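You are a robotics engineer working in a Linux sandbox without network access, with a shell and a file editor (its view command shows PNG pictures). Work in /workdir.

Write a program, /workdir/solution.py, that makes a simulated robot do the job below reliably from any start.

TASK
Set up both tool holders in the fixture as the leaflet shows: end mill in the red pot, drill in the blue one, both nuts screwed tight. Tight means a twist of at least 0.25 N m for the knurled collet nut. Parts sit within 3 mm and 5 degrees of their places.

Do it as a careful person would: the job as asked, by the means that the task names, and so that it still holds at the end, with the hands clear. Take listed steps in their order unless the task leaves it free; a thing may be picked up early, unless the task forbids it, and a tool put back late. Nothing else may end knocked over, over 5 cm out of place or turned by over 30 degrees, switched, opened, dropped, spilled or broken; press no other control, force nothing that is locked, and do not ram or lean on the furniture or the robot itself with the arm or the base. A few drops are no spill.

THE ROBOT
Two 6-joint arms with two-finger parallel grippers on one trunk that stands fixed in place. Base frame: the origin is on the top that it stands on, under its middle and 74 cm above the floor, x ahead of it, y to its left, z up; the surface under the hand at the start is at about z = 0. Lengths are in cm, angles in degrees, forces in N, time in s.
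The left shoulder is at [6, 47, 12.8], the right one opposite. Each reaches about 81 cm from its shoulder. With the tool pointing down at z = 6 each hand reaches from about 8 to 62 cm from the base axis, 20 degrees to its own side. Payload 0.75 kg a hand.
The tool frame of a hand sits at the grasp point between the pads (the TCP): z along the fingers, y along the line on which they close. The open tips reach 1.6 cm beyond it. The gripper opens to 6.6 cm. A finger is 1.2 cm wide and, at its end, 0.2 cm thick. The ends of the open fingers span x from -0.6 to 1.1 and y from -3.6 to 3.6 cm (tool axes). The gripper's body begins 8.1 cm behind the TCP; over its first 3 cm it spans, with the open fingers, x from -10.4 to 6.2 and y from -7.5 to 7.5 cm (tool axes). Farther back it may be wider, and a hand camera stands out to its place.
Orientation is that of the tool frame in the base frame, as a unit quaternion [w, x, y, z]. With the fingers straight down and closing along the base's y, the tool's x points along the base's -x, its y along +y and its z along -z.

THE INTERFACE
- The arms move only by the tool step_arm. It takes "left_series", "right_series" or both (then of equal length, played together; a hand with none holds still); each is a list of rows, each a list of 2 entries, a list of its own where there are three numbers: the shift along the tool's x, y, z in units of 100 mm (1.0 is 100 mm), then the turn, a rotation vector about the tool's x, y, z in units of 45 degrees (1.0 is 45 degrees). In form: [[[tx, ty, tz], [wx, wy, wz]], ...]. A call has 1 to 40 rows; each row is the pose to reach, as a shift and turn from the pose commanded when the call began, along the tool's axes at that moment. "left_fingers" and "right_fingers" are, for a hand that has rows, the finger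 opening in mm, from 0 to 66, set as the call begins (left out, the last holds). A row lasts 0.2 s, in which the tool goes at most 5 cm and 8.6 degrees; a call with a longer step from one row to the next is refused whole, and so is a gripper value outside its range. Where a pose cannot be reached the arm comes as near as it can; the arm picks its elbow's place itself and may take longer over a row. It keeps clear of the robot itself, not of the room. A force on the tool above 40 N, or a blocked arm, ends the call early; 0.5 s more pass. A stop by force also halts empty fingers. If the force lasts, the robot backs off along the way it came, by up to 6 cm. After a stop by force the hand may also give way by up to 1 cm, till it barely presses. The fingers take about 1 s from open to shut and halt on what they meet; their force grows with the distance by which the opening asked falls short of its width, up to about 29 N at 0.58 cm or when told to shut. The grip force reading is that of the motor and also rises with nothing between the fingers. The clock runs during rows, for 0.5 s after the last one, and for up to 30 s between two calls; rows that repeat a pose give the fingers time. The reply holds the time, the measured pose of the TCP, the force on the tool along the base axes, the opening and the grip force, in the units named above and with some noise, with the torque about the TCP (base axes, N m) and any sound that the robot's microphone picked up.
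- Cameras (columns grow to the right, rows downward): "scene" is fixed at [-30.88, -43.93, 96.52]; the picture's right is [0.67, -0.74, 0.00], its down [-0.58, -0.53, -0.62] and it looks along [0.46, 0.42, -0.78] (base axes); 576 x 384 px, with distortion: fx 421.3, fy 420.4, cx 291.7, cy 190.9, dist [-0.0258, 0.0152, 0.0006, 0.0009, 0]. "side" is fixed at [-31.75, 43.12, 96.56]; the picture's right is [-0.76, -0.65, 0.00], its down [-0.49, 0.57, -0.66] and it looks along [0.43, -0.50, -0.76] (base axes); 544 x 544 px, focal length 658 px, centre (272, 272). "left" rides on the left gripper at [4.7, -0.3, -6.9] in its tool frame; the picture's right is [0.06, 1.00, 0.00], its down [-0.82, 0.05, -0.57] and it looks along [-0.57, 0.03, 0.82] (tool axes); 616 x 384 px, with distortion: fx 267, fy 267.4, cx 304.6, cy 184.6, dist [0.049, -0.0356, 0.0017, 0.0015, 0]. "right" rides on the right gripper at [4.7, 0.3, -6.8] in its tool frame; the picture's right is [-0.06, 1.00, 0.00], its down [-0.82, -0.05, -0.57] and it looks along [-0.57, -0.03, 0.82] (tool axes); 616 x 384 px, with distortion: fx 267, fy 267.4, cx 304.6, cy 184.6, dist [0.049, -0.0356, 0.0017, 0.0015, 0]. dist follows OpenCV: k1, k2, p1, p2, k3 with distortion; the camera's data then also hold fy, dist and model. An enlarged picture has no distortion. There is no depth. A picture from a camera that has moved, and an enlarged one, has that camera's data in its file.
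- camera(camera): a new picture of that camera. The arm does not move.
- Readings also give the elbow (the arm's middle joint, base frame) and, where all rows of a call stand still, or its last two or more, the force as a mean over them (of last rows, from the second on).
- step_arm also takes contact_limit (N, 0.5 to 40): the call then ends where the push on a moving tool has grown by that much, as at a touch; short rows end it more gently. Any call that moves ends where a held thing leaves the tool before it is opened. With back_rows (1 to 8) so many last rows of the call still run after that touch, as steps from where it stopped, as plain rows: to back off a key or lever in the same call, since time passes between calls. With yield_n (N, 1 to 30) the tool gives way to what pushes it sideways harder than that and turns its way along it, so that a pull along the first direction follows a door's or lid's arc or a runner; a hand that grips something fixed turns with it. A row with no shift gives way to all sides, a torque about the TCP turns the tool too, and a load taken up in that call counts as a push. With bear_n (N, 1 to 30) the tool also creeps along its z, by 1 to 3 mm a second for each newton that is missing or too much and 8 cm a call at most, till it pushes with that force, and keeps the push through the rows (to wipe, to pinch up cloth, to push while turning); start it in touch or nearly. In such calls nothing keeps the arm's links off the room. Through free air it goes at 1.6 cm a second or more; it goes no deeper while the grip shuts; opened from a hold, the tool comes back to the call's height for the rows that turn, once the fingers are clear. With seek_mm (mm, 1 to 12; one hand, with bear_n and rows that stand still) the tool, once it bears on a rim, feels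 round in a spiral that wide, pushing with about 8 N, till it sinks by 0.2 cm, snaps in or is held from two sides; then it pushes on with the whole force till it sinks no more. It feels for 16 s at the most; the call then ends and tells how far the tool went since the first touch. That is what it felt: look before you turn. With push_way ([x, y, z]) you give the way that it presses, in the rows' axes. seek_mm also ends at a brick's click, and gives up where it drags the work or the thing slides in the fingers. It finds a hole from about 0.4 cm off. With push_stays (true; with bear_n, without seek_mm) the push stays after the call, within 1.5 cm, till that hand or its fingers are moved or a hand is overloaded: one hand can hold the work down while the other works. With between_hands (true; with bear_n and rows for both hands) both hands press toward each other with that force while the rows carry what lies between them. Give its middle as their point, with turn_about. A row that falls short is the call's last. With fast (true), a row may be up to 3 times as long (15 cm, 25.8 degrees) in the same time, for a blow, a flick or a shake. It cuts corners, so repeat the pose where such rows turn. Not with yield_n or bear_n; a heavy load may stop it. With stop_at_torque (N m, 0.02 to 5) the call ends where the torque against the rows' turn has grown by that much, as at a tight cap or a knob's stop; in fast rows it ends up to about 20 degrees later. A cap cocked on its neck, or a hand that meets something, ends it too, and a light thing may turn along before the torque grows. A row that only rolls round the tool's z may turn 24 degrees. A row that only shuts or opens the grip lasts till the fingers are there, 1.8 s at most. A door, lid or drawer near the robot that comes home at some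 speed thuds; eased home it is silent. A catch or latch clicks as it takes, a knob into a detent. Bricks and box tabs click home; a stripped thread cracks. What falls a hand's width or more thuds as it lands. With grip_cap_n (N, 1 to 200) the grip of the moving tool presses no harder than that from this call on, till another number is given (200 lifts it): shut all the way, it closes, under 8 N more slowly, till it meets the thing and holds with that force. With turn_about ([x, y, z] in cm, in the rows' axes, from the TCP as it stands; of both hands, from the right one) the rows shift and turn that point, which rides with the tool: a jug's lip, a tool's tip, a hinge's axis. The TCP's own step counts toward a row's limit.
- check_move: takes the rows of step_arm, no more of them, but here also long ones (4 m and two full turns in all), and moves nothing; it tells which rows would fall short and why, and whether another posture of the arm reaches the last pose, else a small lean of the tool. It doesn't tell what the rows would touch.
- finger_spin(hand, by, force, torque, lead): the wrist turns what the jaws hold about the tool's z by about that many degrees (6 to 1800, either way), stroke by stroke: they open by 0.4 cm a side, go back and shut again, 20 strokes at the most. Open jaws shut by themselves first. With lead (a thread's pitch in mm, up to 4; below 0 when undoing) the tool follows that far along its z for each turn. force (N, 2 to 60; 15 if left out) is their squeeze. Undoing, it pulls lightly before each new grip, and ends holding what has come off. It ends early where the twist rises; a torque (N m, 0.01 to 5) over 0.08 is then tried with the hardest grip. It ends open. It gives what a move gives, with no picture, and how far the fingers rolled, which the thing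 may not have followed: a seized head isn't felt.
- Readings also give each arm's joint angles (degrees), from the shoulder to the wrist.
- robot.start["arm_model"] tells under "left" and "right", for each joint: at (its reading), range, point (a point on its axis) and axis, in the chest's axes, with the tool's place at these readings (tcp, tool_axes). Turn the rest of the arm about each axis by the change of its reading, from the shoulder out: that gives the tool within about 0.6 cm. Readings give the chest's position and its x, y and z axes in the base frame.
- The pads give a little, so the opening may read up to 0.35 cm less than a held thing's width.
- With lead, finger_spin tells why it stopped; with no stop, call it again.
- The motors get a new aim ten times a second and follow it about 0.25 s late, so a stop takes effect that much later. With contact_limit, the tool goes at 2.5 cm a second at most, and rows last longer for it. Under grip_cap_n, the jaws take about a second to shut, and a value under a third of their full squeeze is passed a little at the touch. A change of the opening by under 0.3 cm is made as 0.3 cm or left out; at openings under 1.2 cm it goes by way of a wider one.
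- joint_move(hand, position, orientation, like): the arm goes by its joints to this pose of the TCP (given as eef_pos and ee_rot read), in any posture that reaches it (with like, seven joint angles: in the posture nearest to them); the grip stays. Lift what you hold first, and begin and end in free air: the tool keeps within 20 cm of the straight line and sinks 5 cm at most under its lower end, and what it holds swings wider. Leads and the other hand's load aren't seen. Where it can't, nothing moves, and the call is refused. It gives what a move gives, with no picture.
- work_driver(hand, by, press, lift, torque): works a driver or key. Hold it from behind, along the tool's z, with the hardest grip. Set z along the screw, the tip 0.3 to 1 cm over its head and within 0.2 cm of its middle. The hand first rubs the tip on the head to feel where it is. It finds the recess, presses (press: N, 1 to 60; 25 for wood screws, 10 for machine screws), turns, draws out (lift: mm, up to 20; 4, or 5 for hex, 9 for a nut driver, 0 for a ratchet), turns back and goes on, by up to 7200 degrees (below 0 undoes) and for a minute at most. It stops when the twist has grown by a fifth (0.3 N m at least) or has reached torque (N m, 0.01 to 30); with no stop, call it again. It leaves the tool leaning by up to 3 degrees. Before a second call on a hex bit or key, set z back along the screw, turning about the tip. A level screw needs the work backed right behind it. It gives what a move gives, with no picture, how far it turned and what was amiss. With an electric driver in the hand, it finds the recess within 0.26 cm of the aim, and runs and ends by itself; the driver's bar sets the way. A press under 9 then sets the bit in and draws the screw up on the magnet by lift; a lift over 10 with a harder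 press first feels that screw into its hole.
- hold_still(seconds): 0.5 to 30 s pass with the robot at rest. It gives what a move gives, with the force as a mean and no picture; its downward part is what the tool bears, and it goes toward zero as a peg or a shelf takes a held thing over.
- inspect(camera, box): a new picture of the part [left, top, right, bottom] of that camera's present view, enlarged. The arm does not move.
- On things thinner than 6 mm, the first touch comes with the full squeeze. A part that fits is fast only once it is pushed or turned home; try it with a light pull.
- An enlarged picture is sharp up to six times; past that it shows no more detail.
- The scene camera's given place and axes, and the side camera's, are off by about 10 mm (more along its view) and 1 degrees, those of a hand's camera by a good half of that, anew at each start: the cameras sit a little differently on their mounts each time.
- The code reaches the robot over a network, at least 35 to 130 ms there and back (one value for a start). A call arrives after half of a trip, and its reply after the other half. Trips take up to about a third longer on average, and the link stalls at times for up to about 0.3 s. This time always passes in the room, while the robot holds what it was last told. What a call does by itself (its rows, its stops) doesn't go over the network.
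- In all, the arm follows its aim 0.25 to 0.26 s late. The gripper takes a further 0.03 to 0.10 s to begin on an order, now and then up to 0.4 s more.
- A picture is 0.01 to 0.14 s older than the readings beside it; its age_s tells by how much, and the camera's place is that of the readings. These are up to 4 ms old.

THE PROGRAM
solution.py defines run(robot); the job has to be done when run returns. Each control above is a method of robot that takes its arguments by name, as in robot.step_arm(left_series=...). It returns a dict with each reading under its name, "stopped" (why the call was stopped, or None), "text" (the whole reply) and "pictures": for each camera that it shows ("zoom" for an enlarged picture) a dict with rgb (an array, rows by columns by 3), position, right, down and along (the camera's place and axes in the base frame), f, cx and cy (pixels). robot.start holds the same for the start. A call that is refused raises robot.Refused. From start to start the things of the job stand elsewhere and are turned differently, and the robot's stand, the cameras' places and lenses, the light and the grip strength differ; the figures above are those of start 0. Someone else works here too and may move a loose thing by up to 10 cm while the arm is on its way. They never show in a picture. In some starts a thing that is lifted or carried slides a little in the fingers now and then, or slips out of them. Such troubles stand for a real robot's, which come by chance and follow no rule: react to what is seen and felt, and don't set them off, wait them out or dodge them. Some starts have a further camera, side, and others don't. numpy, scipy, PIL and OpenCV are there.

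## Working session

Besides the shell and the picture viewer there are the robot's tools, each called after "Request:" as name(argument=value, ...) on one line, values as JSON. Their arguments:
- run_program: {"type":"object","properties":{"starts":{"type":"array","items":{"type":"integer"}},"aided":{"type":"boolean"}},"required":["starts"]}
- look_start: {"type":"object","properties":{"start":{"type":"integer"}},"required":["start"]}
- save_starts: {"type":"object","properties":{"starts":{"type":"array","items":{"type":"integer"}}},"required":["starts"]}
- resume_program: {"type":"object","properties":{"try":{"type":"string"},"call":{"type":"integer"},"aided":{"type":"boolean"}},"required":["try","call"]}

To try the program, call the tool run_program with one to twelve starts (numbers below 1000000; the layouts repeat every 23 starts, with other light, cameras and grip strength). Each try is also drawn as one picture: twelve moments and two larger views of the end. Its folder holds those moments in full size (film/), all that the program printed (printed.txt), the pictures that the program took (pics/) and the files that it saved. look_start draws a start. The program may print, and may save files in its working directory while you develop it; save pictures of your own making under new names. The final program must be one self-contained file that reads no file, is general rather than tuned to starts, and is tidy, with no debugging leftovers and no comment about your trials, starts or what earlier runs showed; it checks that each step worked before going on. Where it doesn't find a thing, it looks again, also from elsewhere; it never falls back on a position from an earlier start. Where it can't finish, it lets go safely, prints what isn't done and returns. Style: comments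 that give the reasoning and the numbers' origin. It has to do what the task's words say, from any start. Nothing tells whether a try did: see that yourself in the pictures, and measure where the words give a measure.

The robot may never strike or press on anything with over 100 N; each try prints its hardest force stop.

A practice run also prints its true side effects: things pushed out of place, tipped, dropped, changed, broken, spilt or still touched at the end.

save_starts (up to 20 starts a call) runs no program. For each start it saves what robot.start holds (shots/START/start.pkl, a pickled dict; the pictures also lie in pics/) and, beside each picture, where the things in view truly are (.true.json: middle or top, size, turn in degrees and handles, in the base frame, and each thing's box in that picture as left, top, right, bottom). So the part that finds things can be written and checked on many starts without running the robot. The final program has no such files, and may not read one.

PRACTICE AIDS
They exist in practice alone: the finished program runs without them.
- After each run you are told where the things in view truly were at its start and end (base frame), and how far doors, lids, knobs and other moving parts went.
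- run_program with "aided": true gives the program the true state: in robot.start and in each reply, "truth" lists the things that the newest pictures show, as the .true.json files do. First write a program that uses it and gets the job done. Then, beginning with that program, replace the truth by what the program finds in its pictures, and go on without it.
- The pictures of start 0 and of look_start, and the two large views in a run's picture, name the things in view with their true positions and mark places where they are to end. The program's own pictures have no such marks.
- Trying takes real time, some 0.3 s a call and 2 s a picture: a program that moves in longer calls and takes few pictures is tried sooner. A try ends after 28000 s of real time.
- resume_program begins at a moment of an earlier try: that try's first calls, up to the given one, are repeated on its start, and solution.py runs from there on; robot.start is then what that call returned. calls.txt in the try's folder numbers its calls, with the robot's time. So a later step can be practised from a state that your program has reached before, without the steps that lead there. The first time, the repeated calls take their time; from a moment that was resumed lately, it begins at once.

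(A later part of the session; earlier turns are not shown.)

```bash
cd /workdir; cat src/50_bench*
```

```text
# ---------------------------------------------------------------------------------------------
# The bench: what is known of it, getting about over it, and finding things on it.
# ---------------------------------------------------------------------------------------------

class Stuck(Exception):
    """A step could not be done this time."""


class Unseen(Stuck):
    """There is no place to take a picture from."""


class Unanchored(Stuck):
    """A picture that should show the fixture does not."""


class Lost(Stuck):
    """A thing was looked for all over the bench in vain."""


def area(xs, ys, step):
    return grid(np.arange(*xs, step), np.arange(*ys, step))


# How far a guess may be off (shift, turn): for what stands flat, and for what may lean or lie.
FLAT = np.diag([1, 1, 0.02, 0.002, 0.002, 0.12])
LOOSE = np.diag([0.6, 0.6, 0.5, 0.15, 0.15, 0.15])
SMALL = np.diag([0.4, 0.4, 0.2, 0.05, 0.05, 0.15])

# To find a thing: its solid, the paint that tells it from others, its rests (on the table, on the
# board, in the board's holes or in the stand), the spots to try first, and how coarse these are.
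Kind = namedtuple('Kind', 'solid mark rests home spread')
LEFT_SIDE, RIGHT_SIDE = area((-10, 42), (-2, 44), 1.0), area((-2, 36), (-42, -8), 0.5)
TABLE_TOP = area((-21, 57), (-64, 57), 0.5)
KINDS = {
    'leaflet': Kind(LEAFLET, 'paper', resting(LEAFLET, [13.3], yaws=36), area((32, 54), (-28, 16), 2), FLAT),
    'board': Kind(BOARD, 'cream', resting(BOARD, [1.18], yaws=24)[:12], area((0, 36), (-42, -8), 1.5), FLAT),
    'stand': Kind(STAND, 'cream', resting(STAND, [4.41], yaws=24)[:12], area((-4, 38), (0, 38), 1.5), FLAT),
}
for colour, coat in (('blue', 'gold'), ('red', 'violet')):
    collet, cutter = COLLETS[colour], CUTTERS[colour]
    KINDS[colour, 'holder'] = Kind(HOLDER, None, np.concatenate(
        [resting(HOLDER, [6.45, 8], [0, 180]), resting(HOLDER, [2.2], [78, 95], 24),
         resting(HOLDER, [3.2], [65, 90, 115], 24)]), LEFT_SIDE, LOOSE)
    KINDS[colour, 'collet'] = Kind(collet, colour, np.concatenate(
        [resting(collet, [1.7, 2.5, 3.8], [0, 180]),
         resting(collet, [1.15, 3.25], [83], 12)]), RIGHT_SIDE, SMALL)
    KINDS[colour, 'cutter'] = Kind(cutter, coat, np.concatenate(
        [resting(cutter, [4.9], [0, 180]), resting(cutter, [0.5, 2.6], [90], 24),
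         resting(cutter, [1.6], [65, 115], 24)]), RIGHT_SIDE, SMALL)
    KINDS[colour, 'nut'] = Kind(NUT, 'black', np.concatenate(
        [resting(NUT, [1.2, 3.3]), resting(NUT, [2.1, 4.1], [90], 8)]), RIGHT_SIDE, SMALL)

# Until it is found, the leaflet may be anywhere at the back. Parts may be moved at any time, so
# the hands travel above a standing holder's height on the left and a cutter's on the right.
UNSEEN_LEAFLET = Thing(Solid([block('other', (28, 58), (-42, 28), (0, 27.5))]))
LITTER = [Thing(Solid([block('other', (-14, 42), ys, (-20, top))]))
          for ys, top in (((-4, 44), 13.5), ((-44, 0), 9))]


def tool_attitude(arm, point, tilt=0.0, lean=0.0, roll=0.0):
    """The tool pointing down over a point, tilted outward, leant sideways and rolled."""
    bearing = heading(point - arm.shoulder[:3, 3])
    return spin(Z, bearing) @ spin(Y, np.pi - tilt) @ spin(X, lean) @ spin(Z, roll)


def effort(a, b):
    """Roughly the seconds that a move from the joints a to b takes."""
    return (np.abs(b - a) * (3.0, 3.0, 2.5, 1.6, 1.6, 1.6)).max(-1)


def duration(path):
    return effort(path[:-1], path[1:]).sum()


def join_trees(trees, clear):
    """Grow two lists of paths, each from one end of a move, toward random postures till they meet."""
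    ends = np.array([tree[0][0] for tree in trees])
    low = np.maximum(ends.min(0) - np.array([20, 25, 40, 40, 40, 60]) * DEG, LOWEST)
    high = np.minimum(ends.max(0) + np.array([20, 25, 40, 40, 40, 60]) * DEG, HIGHEST)
    low[4] = max(low[4], 15 * DEG)

    def nearest(tree, q):
        return tree[effort(np.array([path[-1] for path in tree]), q).argmin()]

    for turn in range(600):
        target = RNG.uniform(low, high)
        branch = nearest(trees[turn % 2], target)
        q = branch[-1] + (target - branch[-1]) * min(1, 0.7 / effort(branch[-1], target))
        if clear(branch[-1], q):
            trees[turn % 2].append(branch + [q])
            a, b = (nearest(tree, q) for tree in trees)
            if clear(a[-1], b[-1]):
                return np.array(a + b[::-1])
    return None


def shortened(path, clear):
    """The path with random corners cut."""
    for _ in range(30):
        i, j = np.sort(RNG.integers(len(path) - 1, size=2))
        a, b = (path[k] + RNG.choice([0, 0.5, 1]) * (path[k + 1] - path[k]) for k in (i, j))
        cut = np.vstack([path[:i + 1], a, b, path[j + 1:]])
        if duration(cut) < duration(path) - 0.05 and clear(a, b):
            path = cut[np.r_[True, effort(cut[:-1], cut[1:]) > 1e-9]]
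    return path


class Bench:
    """things are the places of all that is found, views the pictures that still hold good,
    and held is the name of what is in a hand, with its pose in the tool's frame."""

    def __init__(self, robot):
        self.left, self.right = Arm(robot, 'left'), Arm(robot, 'right')
        self.things, self.views, self.held, self.active = {}, [], {}, self.left

    def known(self, *but):
        return [thing for name, thing in self.things.items() if name not in but] + ROOM

    def obstacles(self, *but):
        return self.known(*but, *self.held) + ([] if 'leaflet' in self.things else [UNSEEN_LEAFLET])

    def cargo(self):
        """Small balls all over what is held, in the tool's frame."""
        for name, grip in self.held.items():
            return balls(place(grip, KINDS[name].solid.skin), 0.3)
        return None

    # -- getting about ------------------------------------------------------------------------

    def route(self, arm, goal, margin=2.0):
        """Joint waypoints to the goal that keep the margin, or None.

        The margin allows for the sag and lag of a moving arm. Over an end that is itself nearer
        to something, the path need only not come nearer still."""
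        ends = np.array([arm.q, goal])
        tools = arm.tool_at(ends, arm.load)
        rules = [(things, cargo, slope, arm.clearance(ends, things, carried=cargo) - 0.3)
                 for things, cargo, slope in ((LITTER, None, 1.0), (self.obstacles(), self.cargo(), 0.15))]

        def clear(a, b):
            qs = np.linspace(a, b, 3 + int(effort(a, b) / 0.1))
            away = np.linalg.norm(arm.tool_at(qs, arm.load)[:, None, :2, 3] - tools[:, :2, 3], axis=2)
            return all((arm.clearance(qs[k::3], things, carried=cargo)
                        >= np.minimum(margin, (gaps + slope * away[k::3]).min(1))).all()
                       for k in range(3) for things, cargo, slope, gaps in rules)

        # Mostly it is enough to rise at the one end and come down at the other.
        trees = []
        for end, tool in zip(ends, tools):
            rises = arm.solve(pose(np.outer((3, 6, 10, 15, 20), Z)) @ tool)
            trees.append([[end]] + [[end, q] for q in rises if np.isfinite(q).all() and clear(end, q)])
        paths = [np.array(a + b[::-1]) for a, b in product(*trees)]
        for path, (a, b) in sorted(zip(paths, product(*trees)), key=lambda item: duration(item[0])):
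            if clear(a[-1], b[-1]):
                return path[1:]
        path = join_trees(trees, clear)
        return None if path is None else shortened(path, clear)[1:]

    def move(self, arm, path, speed, **options):
        if path is None or not np.isfinite(path).all():
            raise Stuck(f'no clear way for the {arm.side} arm')
        if not arm.follow(path, speed, **options):
            reason = arm.reply['stopped'] or 'out of reach'
            if "robot's body" in arm.reply['text']:
                self.shy_away(arm)
            raise Stuck(f'the {arm.side} arm was stopped ({reason})')

    def shy_away(self, arm):
        """The robot judges its distance from its own parts by the bare readings. Where it has
        refused to go on, the nearest part gets a wider berth. Small steps away from there are
        refused as well, so the hand makes one of 2.5 cm, to where it has the most room."""
        gaps = arm.gaps(arm.q[None], TRUNK)[2:, 0]
        if gaps.min() < 3:
            TRUNK[gaps.argmin()].berth += max(gaps.min(), 0) + 0.3
        steps = arm.solve(pose(np.multiply.outer(BEARINGS, (0.8, 1.6, 2.5)).swapaxes(1, 2)) @ arm.tool)
        steps = steps[np.isfinite(steps).all((1, 2))]
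        if len(steps):
            room = arm.clearance(steps.reshape(-1, 6), self.obstacles(), carried=self.cargo())
            best = steps[room.reshape(-1, 3).sum(1).argmax(), -1]
            arm.send(np.tile(arm.aim + best - arm.q, (2, 1)))

    def travel(self, arm, goal, speed=20.0, **options):
        path = self.route(arm, goal)
        self.move(arm, self.route(arm, goal, margin=1.0) if path is None else path, speed, **options)

    def park(self, arm):
        """High at the arm's own side, where it is in nobody's way."""
        goal = np.array([-5 * arm.sign, 0, 75, 0, 105, 0]) * DEG
        if effort(arm.q, goal) > 0.2:
            self.travel(arm, goal)

    def use(self, arm):
        """Only one arm is over the bench at a time."""
        self.park(self.left if arm is self.right else self.right)
        self.active = arm
        return arm

    def arm_for(self, point):
        """The arm on that point's side. The middle of the bench is as good for either."""
        return self.use(self.active if abs(point[1] + 3) < 11 else self.left if point[1] > 0 else self.right)

    # -- looking ------------------------------------------------------------------------------

    def sees(self, view, camera, points, but=()):
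        """Which points a hand's camera at this pose would show, its fingers as in the view."""
        seen = view.shows(place(inverse(camera), points))
        for thing in self.known(*but, *self.held):
            seen[seen] = ~thing.hides(camera[:3, 3], points[seen])
        return seen

    def look_at(self, arm, points, distance, earlier=(), but=(), slant=0.0):
        """Take a picture of the points, as near and as slanted as asked if there is room for that."""
        for scale, least in ((1, slant), (1.25, slant / 2), (1.6, 0)):
            for q in self.viewpoints(arm, points, distance * scale, earlier, but, least):
                path = self.route(arm, q)
                if path is not None:
                    self.move(arm, path, 20, opening=None if self.held else WIDE_OPEN)
                    return self.look(arm)
        raise Unseen(f'no place for the {arm.side} hand to look from')

    def viewpoints(self, arm, points, distance, earlier, but, slant):
        """The best few postures in which the camera shows the points, and from another side than
        in the earlier views. slant is the least angle of the line of sight from the vertical."""
        need, before = np.ones(len(points)), []
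        for view in earlier:
            rays = points - view.eye
            seen = self.sees(view, view.T, points, but) & (np.linalg.norm(rays, axis=1) < 1.6 * distance)
            need = need * np.where(seen, 0.45, 1)
            before.append((seen, rays))
        count = 800
        aims = points[RNG.choice(len(points), count, p=need / need.sum())]
        aims = (aims + np.average(points, 0, need)) / 2
        attitudes = RNG.uniform(-1, 1, (3, count)) * [[50], [35], [140]] * DEG
        cameras = tool_attitude(arm, aims, *attitudes) @ arm.mount
        # The upper middle of the picture, 15 degrees off the camera's axis, is clear of the fingers.
        sight = rotate(cameras, [(0, -0.26, 0.97)])[:, 0]
        cameras[:, :3, 3] = aims - sight * distance * RNG.uniform(0.9, 1.35, (count, 1))
        qs = arm.solve(cameras @ inverse(arm.mount))
        slants = angle_between(sight, -Z)
        good = np.flatnonzero(np.isfinite(qs[:, 0]) & (slants >= slant) & (slants < 60 * DEG))
        if len(good):
            room = arm.clearance(qs[good], self.obstacles() + LITTER, WIDE_OPEN, self.cargo())
            good = good[room > 2.0][:80]
        merit = np.zeros(len(good))
        for i, k in enumerate(good):
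            rays = points - cameras[k, :3, 3]
            worth = need * self.sees(arm.first_view, cameras[k], points, but)
            worth *= np.minimum(1, 1.2 * distance / np.linalg.norm(rays, axis=1)) ** 2
            for seen, old in before:
                worth *= np.where(seen, np.minimum(1, 0.2 + angle_between(rays, old) / (35 * DEG)), 1)
            merit[i] = worth.sum() / (6 + effort(arm.q, qs[k]))
        return qs[good[np.argsort(-merit)[:min(3, (merit > 0).sum())]]]

    def look_over(self, arm, name, earlier=(), slant=0.0):
        """Take a close picture of a thing whose place is known."""
        thing = self.things[name]
        axis = np.outer(np.linspace(0, thing.solid.high[2], 30), Z)
        points = place(thing.T, np.vstack([some(thing.solid.creases[:, :3], 100), axis]))
        points = points[np.min([other.gap(points) for other in self.known(name)], 0) > 0.1]
        return self.look_at(arm, some(points, 40), 18 + thing.solid.radius, earlier, [name], slant)

    def look(self, arm):
        """Take a picture; where it shows the fixture, that sharpens the arm's calibration."""
        view = arm.look()
        for name, grip in self.held.items():
            self.things[name].T = view.tool @ grip
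        fit = self.sight_fixture(view)
        view.anchored = fit is not None
        if view.anchored:
            flat = pose(place(fit.T, 6 * Z) * (1, 1, 0), heading(fit.T[:3, 0]) * Z)
            fixture = self.things.setdefault('fixture', Thing(FIXTURE, flat))
            # The fixture stands loose. After eight sightings an arm is true to 2 mm from near by,
            # and to a degree more from afar. If the plate's ends are off by more, it has moved.
            off = np.linalg.norm(place(flat - fixture.T, np.outer((-10, 10), X)), axis=1).max()
            far = max(np.linalg.norm(view.eye - fixture.middle) - 18, 0)
            if len(arm.sightings) >= 4 and off > max(0.35, 2.35 - len(arm.sightings) / 4) + 0.025 * far:
                self.shift_fixture(flat)
            arm.add_sighting(view, fit)
            # Once other things are placed by it, the fixture's place is no longer open to change.
            free = len(self.things) == 1
            arms = [one for one in (self.left, self.right) if one.sightings] if free else [arm]
            calibrate(arms, fixture, free)
            view.place()
        self.views = self.views[-13:] + [view]
        return view

    def with_fixture_at(self, T):
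        """The things as they would be if the fixture had gone to T with all that is in its pots."""
        things, before = dict(self.things), self.things['fixture'].T
        for name, thing in self.things.items():
            over_pots = (np.abs(place(inverse(before), thing.middle)[:2]) < (7.6, 3.1)).all()
            if over_pots and name not in self.held:
                things[name] = Thing(thing.solid, T @ inverse(before) @ thing.T)
        return things

    def shift_fixture(self, T):
        """Move the fixture to T, and rewrite the sightings as if it had always been there."""
        change = inverse(self.things['fixture'].T) @ T
        for arm in (self.left, self.right):
            arm.sightings = [(q, load, seen @ change, spread) for q, load, seen, spread in arm.sightings]
        for name, thing in self.with_fixture_at(T).items():
            self.things[name].T = thing.T

    def sight_fixture(self, view):
        """The fixture's fit in a view, or None. It is sought where it was, near there, and all over."""
        def fit_at(T, *how):
            things = self.with_fixture_at(T) if self.things else {}
            others = [thing for name, thing in things.items() if name != 'fixture']
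            return Fit(FIXTURE, T, [view], others + ROOM, *how)

        last, calibrated = self.things.get('fixture'), len(view.arm.sightings) >= 3
        if calibrated:
            fit = fit_at(last.T, LOOSE / 3)
            if fit.count < 60 or fit.support > 0.62:
                return fit if fit.count >= 60 else None
            view.expect([TABLE] + self.known('fixture'))
            fit = fit_at(polish(FIXTURE, last.T[None], [view], FLAT / 2)[0], LOOSE / 3)
            if fit.count >= 80 and fit.support > 0.68:
                return fit
        # An uncalibrated hand may point 10 degrees off: 7 cm sideways and 3 cm in height at the table.
        view.expect([TABLE] + ROOM + [self.things[name] for name in self.held])
        rests = resting(FIXTURE, FIXTURE.middle[2] + np.array([0] if calibrated else [-3, 0, 3]), yaws=20)
        if last is not None:
            rests = rests[angle_between(rests[:, :3, 0], last.T[:3, 0]) < 45 * DEG]
        found = search(FIXTURE, rests, area((0, 34), (-26, 16), 1.5), [view], LOOSE * 1.5)
        fits = [fit_at(T, LOOSE * 2, (8, 6, 4, 3, 2, 2)) for T in found]
        fits = [fit for fit in fits if fit.count > 250 and fit.support > 0.62]
        # True fits score 1.3 to 1.8 in edges and colours together, chance fits under 1.1.
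        scores = [fit.support + view.rate(FIXTURE, fit.T[None])[0] for fit in fits]
        return fits[np.argmax(scores)] if max(scores, default=0) > 1.25 else None

    def look_at_fixture(self, arm, earlier):
        if 'fixture' in self.things:
            points = place(self.things['fixture'].T, some(FIXTURE.creases[:, :3], 50))
        else:
            points = np.insert(area((6, 28), (-16, 6), 4), 2, 4, axis=1)
        return self.look_at(arm, points, 32, earlier, ['fixture'], 15 * DEG)

    def get_bearings(self, arm):
        """Find the camera's mount and the fixture, and calibrate the arm on four sightings."""
        mounted, views = arm.find_mount(arm.first_view), []
        for _ in range(10):
            views.append(self.look_at_fixture(arm, views))
            if not mounted:
                arm.sightings.clear()
                mounted = arm.find_mount(views[-1])
            if len(arm.sightings) >= 4:
                return
        raise Stuck(f'the {arm.side} hand cannot make out its fingers and the fixture')

    # -- finding ------------------------------------------------------------------------------

    def candidates(self, name, views, last, spots):
        """Poses for a thing, the likeliest first: near its last one, at its places on the board,
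        caught on top of a pot or of what stands in it, and only then at any of the spots."""
        solid, _, rests, _, spread = KINDS[name]
        guesses = [] if last is None else [last.T]
        if name[1] in BOARD_PLACES and 'board' in self.things:
            guesses += list(self.things['board'].T @ pose(BOARD_PLACES[name[1]]))
        polished = [polish(solid, T[None], views, spread * 0.6) for T in guesses]
        if last is not None:
            perches = grid(list(POT_X.values()), (0,), (11 if solid is HOLDER else 16,)) - solid.middle
            polished += [anyhow(solid, T, views, 1.3) for T in self.things['fixture'].T @ pose(perches)]
        yield from (T for T, score in sorted(polished, key=lambda item: -item[1]) if score > 0)
        yield from search(solid, rests, spots, views, spread, 4)

    def at_rest(self, name, T):
        """A fit may be 0.4 cm off in height, but a small part rests on something. If it is nearly
        upright, it stands on the table, in the board or on it; a cutter on the table lies level."""
        if name[1] not in BOARD_PLACES:
            return T
        solid = KINDS[name].solid
        x, y, z = place(T, solid.middle)
        over_board = 'board' in self.things and self.things['board'].gap(np.array([[x, y, 1]]))[0] < 0
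        floor = min((0.8, 2.08) if over_board else (0,), key=lambda floor: abs(floor - T[2, 3]))
        if T[2, 2] > np.cos(20 * DEG) and abs(floor - T[2, 3]) < (1.0 if over_board else 0.5):
            return pose((x, y, floor))
        if name[1] == 'cutter' and abs(T[2, 2]) < 0.3 and z < solid.high[1] + 0.8:
            flat = pose((x, y, solid.high[1])) @ aligning(Z, unit(T[:3, 2] * (1, 1, 0))) @ pose(-solid.middle)
            if min(thing.gap(place(flat, solid.skin)).min() for thing in self.known(name)) > -0.2:
                return flat
        return pose(max(sunk(solid, T), 0) * Z) @ T

    def spot(self, name, spots, last=None, doubted=()):
        """Search the views for a thing. Its pose and True if two near views from different sides
        show it; else the pose that is most worth a closer look, or None, and False."""
        solid, mark, _, _, spread = KINDS[name]
        views, others, hopes = self.views, self.known(name), [(0, None)]
        for view in views:
            view.place()
            view.expect([TABLE] + others)
        for T in self.candidates(name, views, last, spots) if views else ():
            middle = place(T, solid.middle)
            if any(twin.solid is solid and np.linalg.norm(middle - twin.middle) < 2.5 for twin in others):
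                continue
            scores, poses = map(np.array, zip(*[view.witness(solid, T) for view in views]))
            # The right part agrees by 0.4 or more in a near view, a wrong one by -0.4 or less.
            share = agreement(solid, poses, views, mark)
            # From beyond 35 cm a small part is only a dozen pixels wide.
            rays = np.array([view.eye for view in views]) - middle
            votes = np.flatnonzero((scores > 0.25) & (np.linalg.norm(rays, axis=1) < 32 + 2 * solid.radius))
            if share > 0.1 and angle_between(rays[votes, None], rays[votes]).max(initial=0) > 25 * DEG:
                near = [views[k] for k in votes[np.argsort(np.linalg.norm(rays[votes], axis=1))]]
                if not isinstance(name, str):
                    near = near[:4]
                    T = tumble(solid, T, near, others, spread)
                supports = [Fit(solid, view.witness(solid, T)[1], [view], others, spread / 2).support
                            for view in near]
                # A holder that is fitted wrongly may still have half of its edges supported.
                if np.mean(supports) > (0.57 if solid is HOLDER else 0.45) and sunk(solid, T) < 0.9:
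                    return self.at_rest(name, Fit(solid, T, near, others, spread / 2).T), True
            doubts = sum(np.linalg.norm(middle - point) < 1.5 for point in doubted)
            if share > -0.3 and scores.max() > 0.25 and doubts < 4:
                hopes.append(((scores.max() + share + 0.3) / (1 + doubts / 2), T))
        return max(hopes, key=lambda hope: hope[0])[1], False

    def find(self, name):
        """Look about till a thing is found: round where it last was, then on its own side of the
        bench, then all over. Where it seems to be gets a closer look, four at most for one place."""
        kind, last, doubted = KINDS[name], self.things.pop(name, None), []
        regions = [kind.home] * 6
        if last is not None:
            regions = [TABLE_TOP[np.linalg.norm(TABLE_TOP - last.middle[:2], axis=1) < 16]] * 3 + regions[3:]
        if not isinstance(name, str):
            left, front = TABLE_TOP[:, 1] > 0, TABLE_TOP[:, 0] > 15
            for quarter in (left & front, left & ~front, ~left & ~front, ~left & front):
                regions += [TABLE_TOP[quarter]] * 3
        for region in regions:
            points = np.insert(some(region, 120), 2, 2, axis=1)
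            for glance in range(4):
                T, sure = self.spot(name, region, last, doubted)
                if sure:
                    self.things[name] = Thing(kind.solid, T)
                    return
                if T is None or glance == 3:
                    break
                doubted.append(place(T, kind.solid.middle))
                self.glance(place(T, some(kind.solid.creases[:, :3], 120)), 18 + kind.solid.radius, 25 * DEG)
            self.glance(points, 32, 0)
        raise Lost(f'the {describe(name)} is not to be seen')

    def glance(self, points, distance, slant):
        """Look at the points from a new side, if a hand can get to see them at all."""
        with suppress(Unseen):
            self.look_at(self.arm_for(points.mean(0)), points, distance, self.views, slant=slant)


def describe(name):
    if isinstance(name, str):
        return name
    colour, part = name
    if part == 'cutter':
        return {'red': 'end mill', 'blue': 'drill'}[colour]
    return f'{part} for the {colour} pot'
```

```bash
cd /workdir; ls runs | tail -14; cat dev/seg.sh; cat dev/pr.sh; bash dev/pr.sh 036 2>&1 | cut -c1-170 | head -90
```

```text
034_start64
034_start65
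035_start52
035_start53
035_start56
035_start58
035_start62
035_start64
036_start78
036_start79
036_start80
036_start81
036_start85
036_start88
#!/bin/bash
# seg.sh RUN FROM TO [drop] [width]
awk -v a=$2 -v b=$3 '{n=substr($0,2,3)+0; if(n>=a && n<=b) print}' /workdir/runs/$1/log.txt | grep -v -E "${4:-nudge|\] spot }" | sed -E 's/ c +[0-9]+\]/]/; s/  +/ /g; s/\[ /[/g; s/\(.red., .(\w+).\)/R\1/; s/\(.blue., .(\w+).\)/B\1/' | cut -c1-${5:-190}
#!/bin/bash
# pr.sh BATCH [pattern] : events of each run
for d in /workdir/runs/$1_start*; do echo == $(basename $d); grep -E "${2:-PRINT|!!|choose.*False (left|right)|put_down|Traceback}" $d/log.txt | grep -v "PRINT the .* arm was stopped" | sed -E 's/ c +[0-9]+\]/]/; s/  +/ /g; s/\[ /[/g; s/\(.red., .(\w+).\)/R\1/; s/\(.blue., .(\w+).\)/B\1/; s/ foot \[[^]]*\]//' | cut -c1-125; done
== 036_start78
[29 116.1] choose Bholder False left (8.9, 4.6, 0.6) open 5.2 slant 40.0 side 0.0
[45 173.2] put_down Bholder [1.79 22.92 2.16] tilt 90.0
[55 193.6] PRINT no clear way for the left arm
[95 286.0] choose Rholder False left (8.2, 4.6, 1.0) open 6.6 slant -110.0 side 0.0
[112 321.2] put_down Rholder [40.19 40.91 2.3 ] tilt 90.0
[210 490.3] PRINT EXPERIMENT belief off by -0.6
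[227 517.4] PRINT EXPERIMENT went in; out again
[236 534.5] put_down Bcutter [-3.97 -14.08 0.4 ] tilt 90.0
[265 588.7] PRINT EXPERIMENT belief off by 0.6
[279 612.2] PRINT EXPERIMENT went in; out again
[291 635.0] put_down Rcutter [-4.9 -14.88 0.6 ] tilt 90.0
[305 662.1] !! step_arm stopped in row 1 (right hand): the force on the tool passed its limit at 40 N (the readings are from 
[305 662.1] PRINT the fingers missed the end mill
[313 677.7] choose Rcutter False right (7.2, 1.2, 0.15) open 2.4 slant 90.0 side 0.0
[329 714.0] put_down Rcutter [-6.04 -13.22 0.6 ] tilt 90.0
[362 778.8] PRINT Both tool holders are set up.
== 036_start79
[35 137.8] !! step_arm stopped in row 8 (right hand): the force on the tool passed its limit at 40 N (the readings are from a
[79 218.1] choose Bholder False left (7.5, 4.6, 0.6) open 6.6 slant 90.0 side 0.0
[97 258.4] put_down Bholder [35.68 27.18 2.3 ] tilt 90.0
[167 391.3] PRINT EXPERIMENT belief off by -0.6
[183 421.4] put_down Rcutter [33.14 -34.54 0.6 ] tilt 90.0
[183 421.4] PRINT the end mill cannot be held over its pot like that
[207 465.5] PRINT EXPERIMENT went in; out again
[219 488.2] put_down Rcutter [44.65 -37.3 0.6 ] tilt 90.0
[254 545.9] PRINT EXPERIMENT belief off by 0.6
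[278 576.6] PRINT the drill did not go in
[288 592.4] PRINT the drill did not go in
[297 604.9] PRINT the drill did not go in
[308 618.9] PRINT EXPERIMENT went in; out again
[320 642.6] put_down Bcutter [41.21 -44.5 0.4 ] tilt 90.0
[337 677.0] PRINT the fixture is not to be seen where it was
[347 692.8] PRINT the drill did not go in
[357 706.5] PRINT the drill did not go in
[384 742.9] PRINT Both tool holders are set up.
== 036_start80
[78 201.3] choose Bholder False left (6.1, 3.0, 0.7) open 5.0 slant -100.0 side 0.0
[95 244.1] put_down Bholder [42.29 27.2 2.3 ] tilt 90.0
[197 431.4] PRINT EXPERIMENT belief off by -0.6
[212 456.9] PRINT EXPERIMENT went in; out again
[223 482.3] put_down Rcutter [-0.75 -14.44 0.6 ] tilt 90.0
[250 535.2] PRINT EXPERIMENT belief off by 0.6
[264 560.8] PRINT EXPERIMENT went in; out again
[275 583.8] put_down Bcutter [-1.74 -15.6 0.4 ] tilt 90.0
[290 613.4] PRINT the fixture is not to be seen where it was
[310 645.9] PRINT Both tool holders are set up.
== 036_start81
[72 212.4] choose Rholder False left (10.3, 3.2, 0.8) open 5.2 slant 70.0 side 0.0
[75 231.8] PRINT the holder for the red pot is no longer where it was
[77 235.6] choose Rholder False left (10.3, 3.2, 0.8) open 5.2 slant 50.0 side 0.0
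[93 276.5] put_down Rholder [0.93 24.83 2.16] tilt 90.0
[189 445.4] PRINT EXPERIMENT belief off by -0.6
[205 471.2] PRINT EXPERIMENT went in; out again
[216 495.2] put_down Bcutter [-1.71 -14.87 0.4 ] tilt 90.0
[222 513.0] PRINT the drill is no longer where it was
[239 548.9] PRINT the fixture is not to be seen where it was
[260 579.0] PRINT EXPERIMENT belief off by -0.6
[273 603.4] PRINT the end mill did not go in
[285 616.6] PRINT EXPERIMENT went in; out again
[294 636.4] put_down Rcutter [-2.19 -17.38 0.6 ] tilt 90.0
[327 696.0] PRINT Both tool holders are set up.
== 036_start85
[25 89.7] choose Bholder False left (8.2, 4.6, 1.0) open 5.2 slant -90.0 side 0.0
[42 148.6] put_down Bholder [41.94 18.95 2.3 ] tilt 90.0
[93 242.5] choose Rholder False left (8.2, 4.6, 1.0) open 6.6 slant 100.0 side 0.0
[109 288.4] put_down Rholder [36.25 27.17 2.3 ] tilt 90.0
[206 457.3] PRINT EXPERIMENT belief off by 0.6
[224 485.9] PRINT EXPERIMENT went in; out again
[235 508.1] put_down Bcutter [27.12 -3.39 0.4 ] tilt 90.0
[253 543.2] PRINT the fixture is not to be seen where it was
[273 574.7] PRINT EXPERIMENT belief off by 0.6
[293 602.7] PRINT EXPERIMENT went in; out again
[303 624.6] put_down Rcutter [-3.03 -14.78 0.6 ] tilt 90.0
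[334 688.7] PRINT Both tool holders are set up.
== 036_start88
[82 242.0] choose Rholder False left (7.5, 4.6, 0.6) open 5.8 slant -130.0 side 0.0
[98 288.7] put_down Rholder [30.85 28.79 2.3 ] tilt 90.0
[196 458.5] PRINT EXPERIMENT belief off by -0.6
[212 484.3] PRINT the drill did not go in
[226 501.3] PRINT EXPERIMENT went in; out again
[238 528.3] put_down Bcutter [-1.38 -14.12 0.4 ] tilt 90.0
[252 557.4] !! step_arm stopped in row 1 (right hand): the force on the tool passed its limit at 40 N (the readings are from 
[252 557.4] PRINT the fingers missed the drill
[268 587.7] PRINT the fixture is not to be seen where it was
[288 616.0] PRINT EXPERIMENT belief off by 0.6
[302 640.0] PRINT EXPERIMENT went in; out again
[312 662.8] put_down Rcutter [43.86 -36.69 0.6 ] tilt 90.0
[343 722.0] PRINT Both tool holders are set up.
```

```bash
cd /workdir; bash dev/seg.sh 036_start78 296 312 "nudge|\] spot " 230; echo; bash dev/seg.sh 036_start88 243 256 "nudge|\] spot " 230; echo; bash dev/seg.sh 036_start79 160 184 "nudge|\] spot " 230
```

```text
[296 646.3] go r v 20 tcp [14.24 -18.45 13.35] err [0.03 0.07 0.05] dq [-0.03 0.08 -0.19 0.04 0.08 -0.09] F [0. 2. 4.] M 0.08
[297 646.3] look 90 right tcp [14.25 -18.44 13.34] q [62. -2. 113. 18. 81. -115.] anch True (0.88, 119, 0.11)
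[297 646.3] find Rcutter [-1.19 -16.04 0.6 ] [-4.93 -14.26 0.6 ] tilt 90.0
[297 646.3] choose Rcutter True right (3.5, 1.2, 0.1) open 3.2 foot [-2.94 0. 2.7 ] slant -70.0 side 0.0
[298 652.7] go r v 20.0 tcp [0.64 -16.97 8.72] err [0.17 0.08 0.01] dq [-0.27 0.08 -0.14 -0.13 0.04 0.12] F [-0. 2. 5.] M 0.07
[299 652.7] look 91 right tcp [0.64 -16.96 8.71] q [89. -9. 131. 22. 51. -74.] anch False (0.88, 24, 0.22)
[299 652.7] confirm True [-4.81 -14.27 0.6 ] tilt 90.0 (0.52, 186, 0.01) TRUE d [-0.1 -0.07 0. ] tilt 90
[300 655.5] go r v 7 tcp [-1.51 -16.01 2.33] err [-0.03 -0.02 0.01] dq [0.07 -0.15 0.21 0.18 -0.31 -0.14] F [1. 2. 5.] M 0.09
[300 655.5] settle 0.10 miss [-0.03 0.05 -0.2 ] n 0
[301 656.9] go r v 2 tcp [-1.55 -16. 2.19] err [-0.05 0.01 0.02] dq [0.08 0.01 -0.06 -0.03 0.06 0.2 ] F [1. 2. 4.] M 0.07
[301 656.9] lower 0.15 short 0.02 tcp [-1.55 -16. 2.19] F [0.8, 1.6, 3.9]
[302 658.2] go r v 2 tcp [-1.61 -16.01 2.06] err [-0.06 -0.01 0.02] dq [0.11 -0.03 -0.01 -0.03 0.02 0.18] F [1. 1. 4.] M 0.09
[302 658.2] lower 0.15 short 0.02 tcp [-1.61 -16.01 2.06] F [0.6, 0.8, 4.1]
[303 659.6] go r v 2 tcp [-1.67 -16.01 1.87] err [-0.05 0. -0.04] dq [0.08 0.13 -0.05 0.06 -0. -0.21] F [1. -0. 2.] M -0.07
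[303 659.6] lower 0.15 short -0.04 tcp [-1.67 -16.01 1.87] F [0.7, -0.5, 2.4]
[304 661.0] go r v 2 tcp [-1.67 -16.02 1.85] err [0. -0.02 0.13] dq [-0.01 -0.24 -0.06 -0.18 0.28 0.27] F [1. 0. 10.] M 0.15
[304 661.0] lower 0.15 short 0.13 tcp [-1.67 -16.02 1.85] F [1.2, 0.2, 10.3]
[305 662.1] !! step_arm stopped in row 1 (right hand): the force on the tool passed its limit at 40 N (the readings are from after the stop); the commanded pose is now the measured one []
[305 662.1] fingers [0] -> 0.14 0.0 z 1.82
[305 662.1] PRINT the fingers missed the end mill
[306 663.3] fingers [3.2] -> 3.16 0.0 z 1.82
[307 665.3] go r v 10 tcp [0.12 -17.88 8.26] err [-0.01 -0.15 -0.14] dq [0.15 0.17 0.03 -0.34 0.25 0.47] F [-1. -1. -6.] M -0.06
[308 668.1] go r v 20 tcp [5.5 -24.17 25.1 ] err [-0.02 0.07 -0.15] dq [-0.03 0.46 -0.07 0.06 0.14 -0.19] F [1. 1. -7.] M 0.02
[309 668.1] look 92 right tcp [5.49 -24.15 25.07] q [98. -28. 113. -8. 90. -55.] anch True (0.93, 288, 0.08)
[310 671.8] go r v 20 tcp [-4.11 -13.08 15.86] err [-0.07 0.02 -0.02] dq [-0.04 0.05 -0.05 0.26 -0.12 -0.24] F [-0. 1. 4.] M -0.11
[311 671.8] look 93 right tcp [-4.12 -13.05 15.84] q [118. -8. 116. -24. 60. -42.] anch False (0.0, 0, 0.0)
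[312 677.7] go r v 20 tcp [3.64 -25.53 13. ] err [0.13 0.01 0. ] dq [-0.26 -0.1 0.08 -0.14 -0.06 0.07] F [-2. 6. 4.] M -0.09

[243 540.0] go r v 20 tcp [2.73 -21.35 13.59] err [-0.09 0.05 -0.07] dq [0.12 0.22 0. 0.18 -0.14 0.07] F [-1. 8. 2.] M 0.09
[244 540.0] look 70 right tcp [2.7 -21.36 13.64] q [84. -26. 136. 21. 56. -47.] anch True (0.8, 66, 0.15)
[244 540.0] find Bcutter [-5.61 -16.94 0.4 ] [-2.15 -14.74 0.4 ] tilt 90.0
[244 540.0] choose Bcutter True right (3.5, 0.8, 0.1) open 2.8 foot [-2.94 0. 2.7 ] slant -70.0 side 0.0
[245 548.3] go r v 20.0 tcp [-7.08 -18.42 8.35] err [0.02 -0.12 -0.15] dq [0.21 -0.11 0.51 -0.28 -0.44 0.26] F [0. 1. 4.] M -0.08
[246 548.3] look 71 right tcp [-7.14 -18.42 8.4 ] q [128. -2. 123. -25. 58. 106.] anch True (0.78, 264, 0.12)
[246 548.3] confirm True [-2.19 -14.39 0.4 ] tilt 90.0 (0.67, 157, 0.14) TRUE d [-0.1 -0.23 0. ] tilt 90
[247 550.9] go r v 7 tcp [-5.27 -16.53 2.24] err [0. 0.01 0.12] dq [-0.1 -0.12 -0.2 0.37 0.35 -0.53] F [-1. 1. 5.] M -0.14
[247 550.9] settle 0.14 miss [0.05 0.04 -0.31] n 0
[248 552.3] go r v 2 tcp [-5.2 -16.51 1.99] err [0.07 0.02 -0.1 ] dq [-0.15 0.19 -0.03 0.06 -0.04 -0.07] F [-0. -0. 3.] M -0.1
[248 552.3] lower 0.15 short -0.10 tcp [-5.2 -16.51 1.99] F [-0.5, -0.3, 3.1]
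[249 553.7] go r v 2 tcp [-5.17 -16.5 1.93] err [0.02 0.01 0.09] dq [-0.03 -0.13 -0.04 0.02 0.15 -0.09] F [-1. -0. 4.] M -0.1
[249 553.7] lower 0.15 short 0.09 tcp [-5.17 -16.5 1.93] F [-0.6, -0.4, 4.5]
[250 555.1] go r v 2 tcp [-5.19 -16.5 1.91] err [-0.02 0.01 0.13] dq [0.06 -0.19 -0.04 -0.01 0.17 0.07] F [-2. -2. 10.] M -0.14
[250 555.1] lower 0.15 short 0.13 tcp [-5.19 -16.5 1.91] F [-1.6, -1.5, 9.6]
[251 556.5] go r v 2 tcp [-5.19 -16.49 1.91] err [-0. 0.01 0.15] dq [0.03 -0.2 -0.08 0.03 0.27 -0.2 ] F [2. -5. 13.] M -0.16
[251 556.5] lower 0.15 short 0.15 tcp [-5.19 -16.49 1.91] F [1.9, -4.7, 13.2]
[252 557.4] !! step_arm stopped in row 1 (right hand): the force on the tool passed its limit at 40 N (the readings are from after the stop); the commanded pose is now the measured one []
[252 557.4] fingers [0] -> 1.44 0.1 z 1.87
[252 557.4] PRINT the fingers missed the drill
[253 558.4] fingers [2.8] -> 2.77 0.0 z 1.92
[254 560.5] go r v 10 tcp [-6.78 -18.27 8.28] err [0.1 -0.03 -0.21] dq [-0.1 0.46 -0.08 0.03 0.24 -0.33] F [0. 1. -5.] M 0.09
[255 563.2] go r v 20 tcp [-10.67 -19.18 24.99] err [-0.1 -0.02 -0.09] dq [0.4 0.36 -0.3 -0.38 0.35 0.59] F [-1. 1. -5.] M -0.07
[256 563.2] look 72 right tcp [-10.69 -19.14 25.02] q [113. -13. 101. 12. 81. 74.] anch True (0.82, 368, 0.07)

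[160 380.9] look 48 right tcp [22.56 -2.11 16.59] q [71. 25. 67. -3. 88. 2.] anch True (0.83, 180, 0.05)
[160 380.9] measure foot [0.13 0.02 3.9 ] slant -0.2 side -0.1 | [22.46 -2.19 12.7 ] tilt 0.8 alike 2 w 2.42 TRUE d [0.22 -0.19 -0.1 ] tilt 1
[161 382.4] fingers [2.8] -> 2.73 0.0 z 16.55
[162 383.4] fingers [3.5] -> 3.53 0.0 z 16.56
[163 385.8] go r v 10 tcp [22.79 -2.16 23.49] err [0.21 -0.07 -0.06] dq [-0.16 -0.03 0.17 -0.23 -0.16 -0.21] F [-6. -16. -9.] M -0.03
[164 388.1] go r v 20 tcp [18.42 -3.66 25.72] err [0.12 -0.1 0.1 ] dq [-0.16 -0.37 0.37 -0.03 -0.33 0.18] F [1. 15. 7.] M -0.09
[165 388.1] look 49 right tcp [18.44 -3.66 25.7 ] q [85. 16. 66. -26. 95. 8.] anch True (0.79, 159, 0.03)
[166 391.3] go r v 20 tcp [25.25 -6.02 25.13] err [0.11 -0.04 0.05] dq [-0.08 -0.16 0.09 -0.15 -0.21 -0.08] F [-8. -10. -7.] M -0.12
[167 391.3] look 50 right tcp [25.23 -6.02 25.13] q [55. 19. 64. 23. 98. -17.] anch True (0.76, 200, 0.01)
[167 391.3] inspect Bcollet True [-0.06 -0.03 12.71] tilt 1.2 yaw 1 (0.47, 309, 0.03) ag 0.11 TRUE foot 12.6 off 0.3 tilt 0 yaw 42 fix [18.3, -3.6] 14.0
[167 391.3] CHECKPOINT red_cutter call 167
[167 391.3] choose Rcutter True right (3.5, 1.2, 0.8) open 3.2 foot [0.35 0. 4.3 ] slant 0.0 side 0.0
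[167 391.3] PRINT EXPERIMENT belief off by -0.6
[168 396.2] go r v 20.0 tcp [23.18 -22.06 11.51] err [-0.17 0.13 0.01] dq [0.47 0.19 -0.23 -0.11 0.32 0.63] F [1. 1. 4.] M -0.02
[169 396.2] look 51 right tcp [23.2 -22.05 11.51] q [57. -6. 119. -4. 68. -1.] anch True (0.82, 68, 0.09)
[169 396.2] confirm True [23.33 -22.31 0.19] tilt 0.1 (0.87, 126, 0.02) TRUE d [-0.04 -0.49 0.56] tilt 0
[170 398.7] go r v 7 tcp [23.39 -22.13 4.69] err [-0.12 -0.12 -0. ] dq [-0.04 -0.29 0.38 0.2 -0.12 -0.3 ] F [1. 2. 5.] M -0.07
[171 399.7] settle 0.03 miss [-0. 0. 0.08] n 1
[172 400.9] fingers [0] -> 1.08 32.9 z 4.36
[173 402.9] go r v 8 tcp [23.45 -22.16 8.29] err [-0.07 -0.11 -0.07] dq [-0.02 -0.16 0.34 0.02 -0.17 -0.01] F [-0. -0. -9.] M 0.01
[174 402.9] look 52 right tcp [23.46 -22.15 8.26] q [56. -3. 122. -4. 61. -2.] anch False (0.81, 21, 0.18)
[174 402.9] measure foot [0.51 0.02 3.74] slant 2.4 side -0.0 | [23.19 -22.57 4.52] tilt 2.1 alike 1* w 1.08 TRUE d [0.02 -0.46 0.13] tilt 0
[175 407.5] go r v 15 tcp [32.69 -32.98 7.77] err [0.02 0.04 -0.37] dq [-0.12 0.54 0.08 0.18 -0.48 0.25] F [1. 2. 4.] M -0.15
[176 407.5] look 53 right tcp [32.7 -33. 7.74] q [43. 4. 119. -28. 70. -50.] anch False (0.0, 0, 0.0)
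[176 407.5] measure foot [0.5 0.02 3.73] slant 2.3 side -0.0 | [33.27 -34.94 4.57] tilt 27.2 alike 2* w 1.08 TRUE d [0.17 -0.38 0.34] tilt 25
[177 412.6] go r v 6 tcp [32.2 -31.06 2.13] err [0.07 0.01 0.63] dq [0.08 -0.86 -0.27 -0.07 0.94 -0.43] F [-7. -5. 8.] M -0.12
[178 414.1] go r v 2 tcp [32.23 -30.96 2.01] err [0.03 0.1 0.03] dq [0.11 -0.02 -0.08 -0.03 -0.06 0.15] F [1. 1. 10.] M -0.22
[178 414.1] lower 0.15 short 0.03 tcp [32.23 -30.96 2.01] F [0.8, 1.2, 9.5]
[179 415.5] go r v 2 tcp [32.22 -30.89 1.84] err [-0. 0.07 -0.01] dq [0.12 -0.01 0.04 -0.09 -0.14 -0.09] F [1. 2. 8.] M -0.2
[179 415.5] lower 0.15 short -0.01 tcp [32.22 -30.89 1.84] F [1.2, 2.4, 8.4]
[180 416.9] go r v 2 tcp [32.22 -30.82 1.66] err [-0. 0.07 -0.03] dq [0.09 0.13 -0.11 0.03 0.03 -0.1 ] F [1. 2. 8.] M -0.09
[180 416.9] lower 0.15 short -0.03 tcp [32.22 -30.82 1.66] F [0.8, 1.6, 7.9]
[181 418.2] fingers [1.4] -> 1.58 5.7 z 1.54
[182 419.2] fingers [2.2] -> 2.14 0.0 z 1.54
[183 421.4] go r v 10 tcp [31.33 -28.06 7.91] err [-0. -0.05 0.03] dq [-0.11 -0.21 0.15 0.07 -0.16 -0.55] F [-1. -2. -7.] M 0.12
[183 421.4] put_down Rcutter [33.14 -34.54 0.6 ] tilt 90.0
[183 421.4] PRINT the end mill cannot be held over its pot like that
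[184 424.6] go r v 20 tcp [24.79 -29.95 27.93] err [-0.04 0.01 0.09] dq [0. -0.05 -0.13 0.11 0.13 -0.25] F [-0. 0. -6.] M 0.03
```

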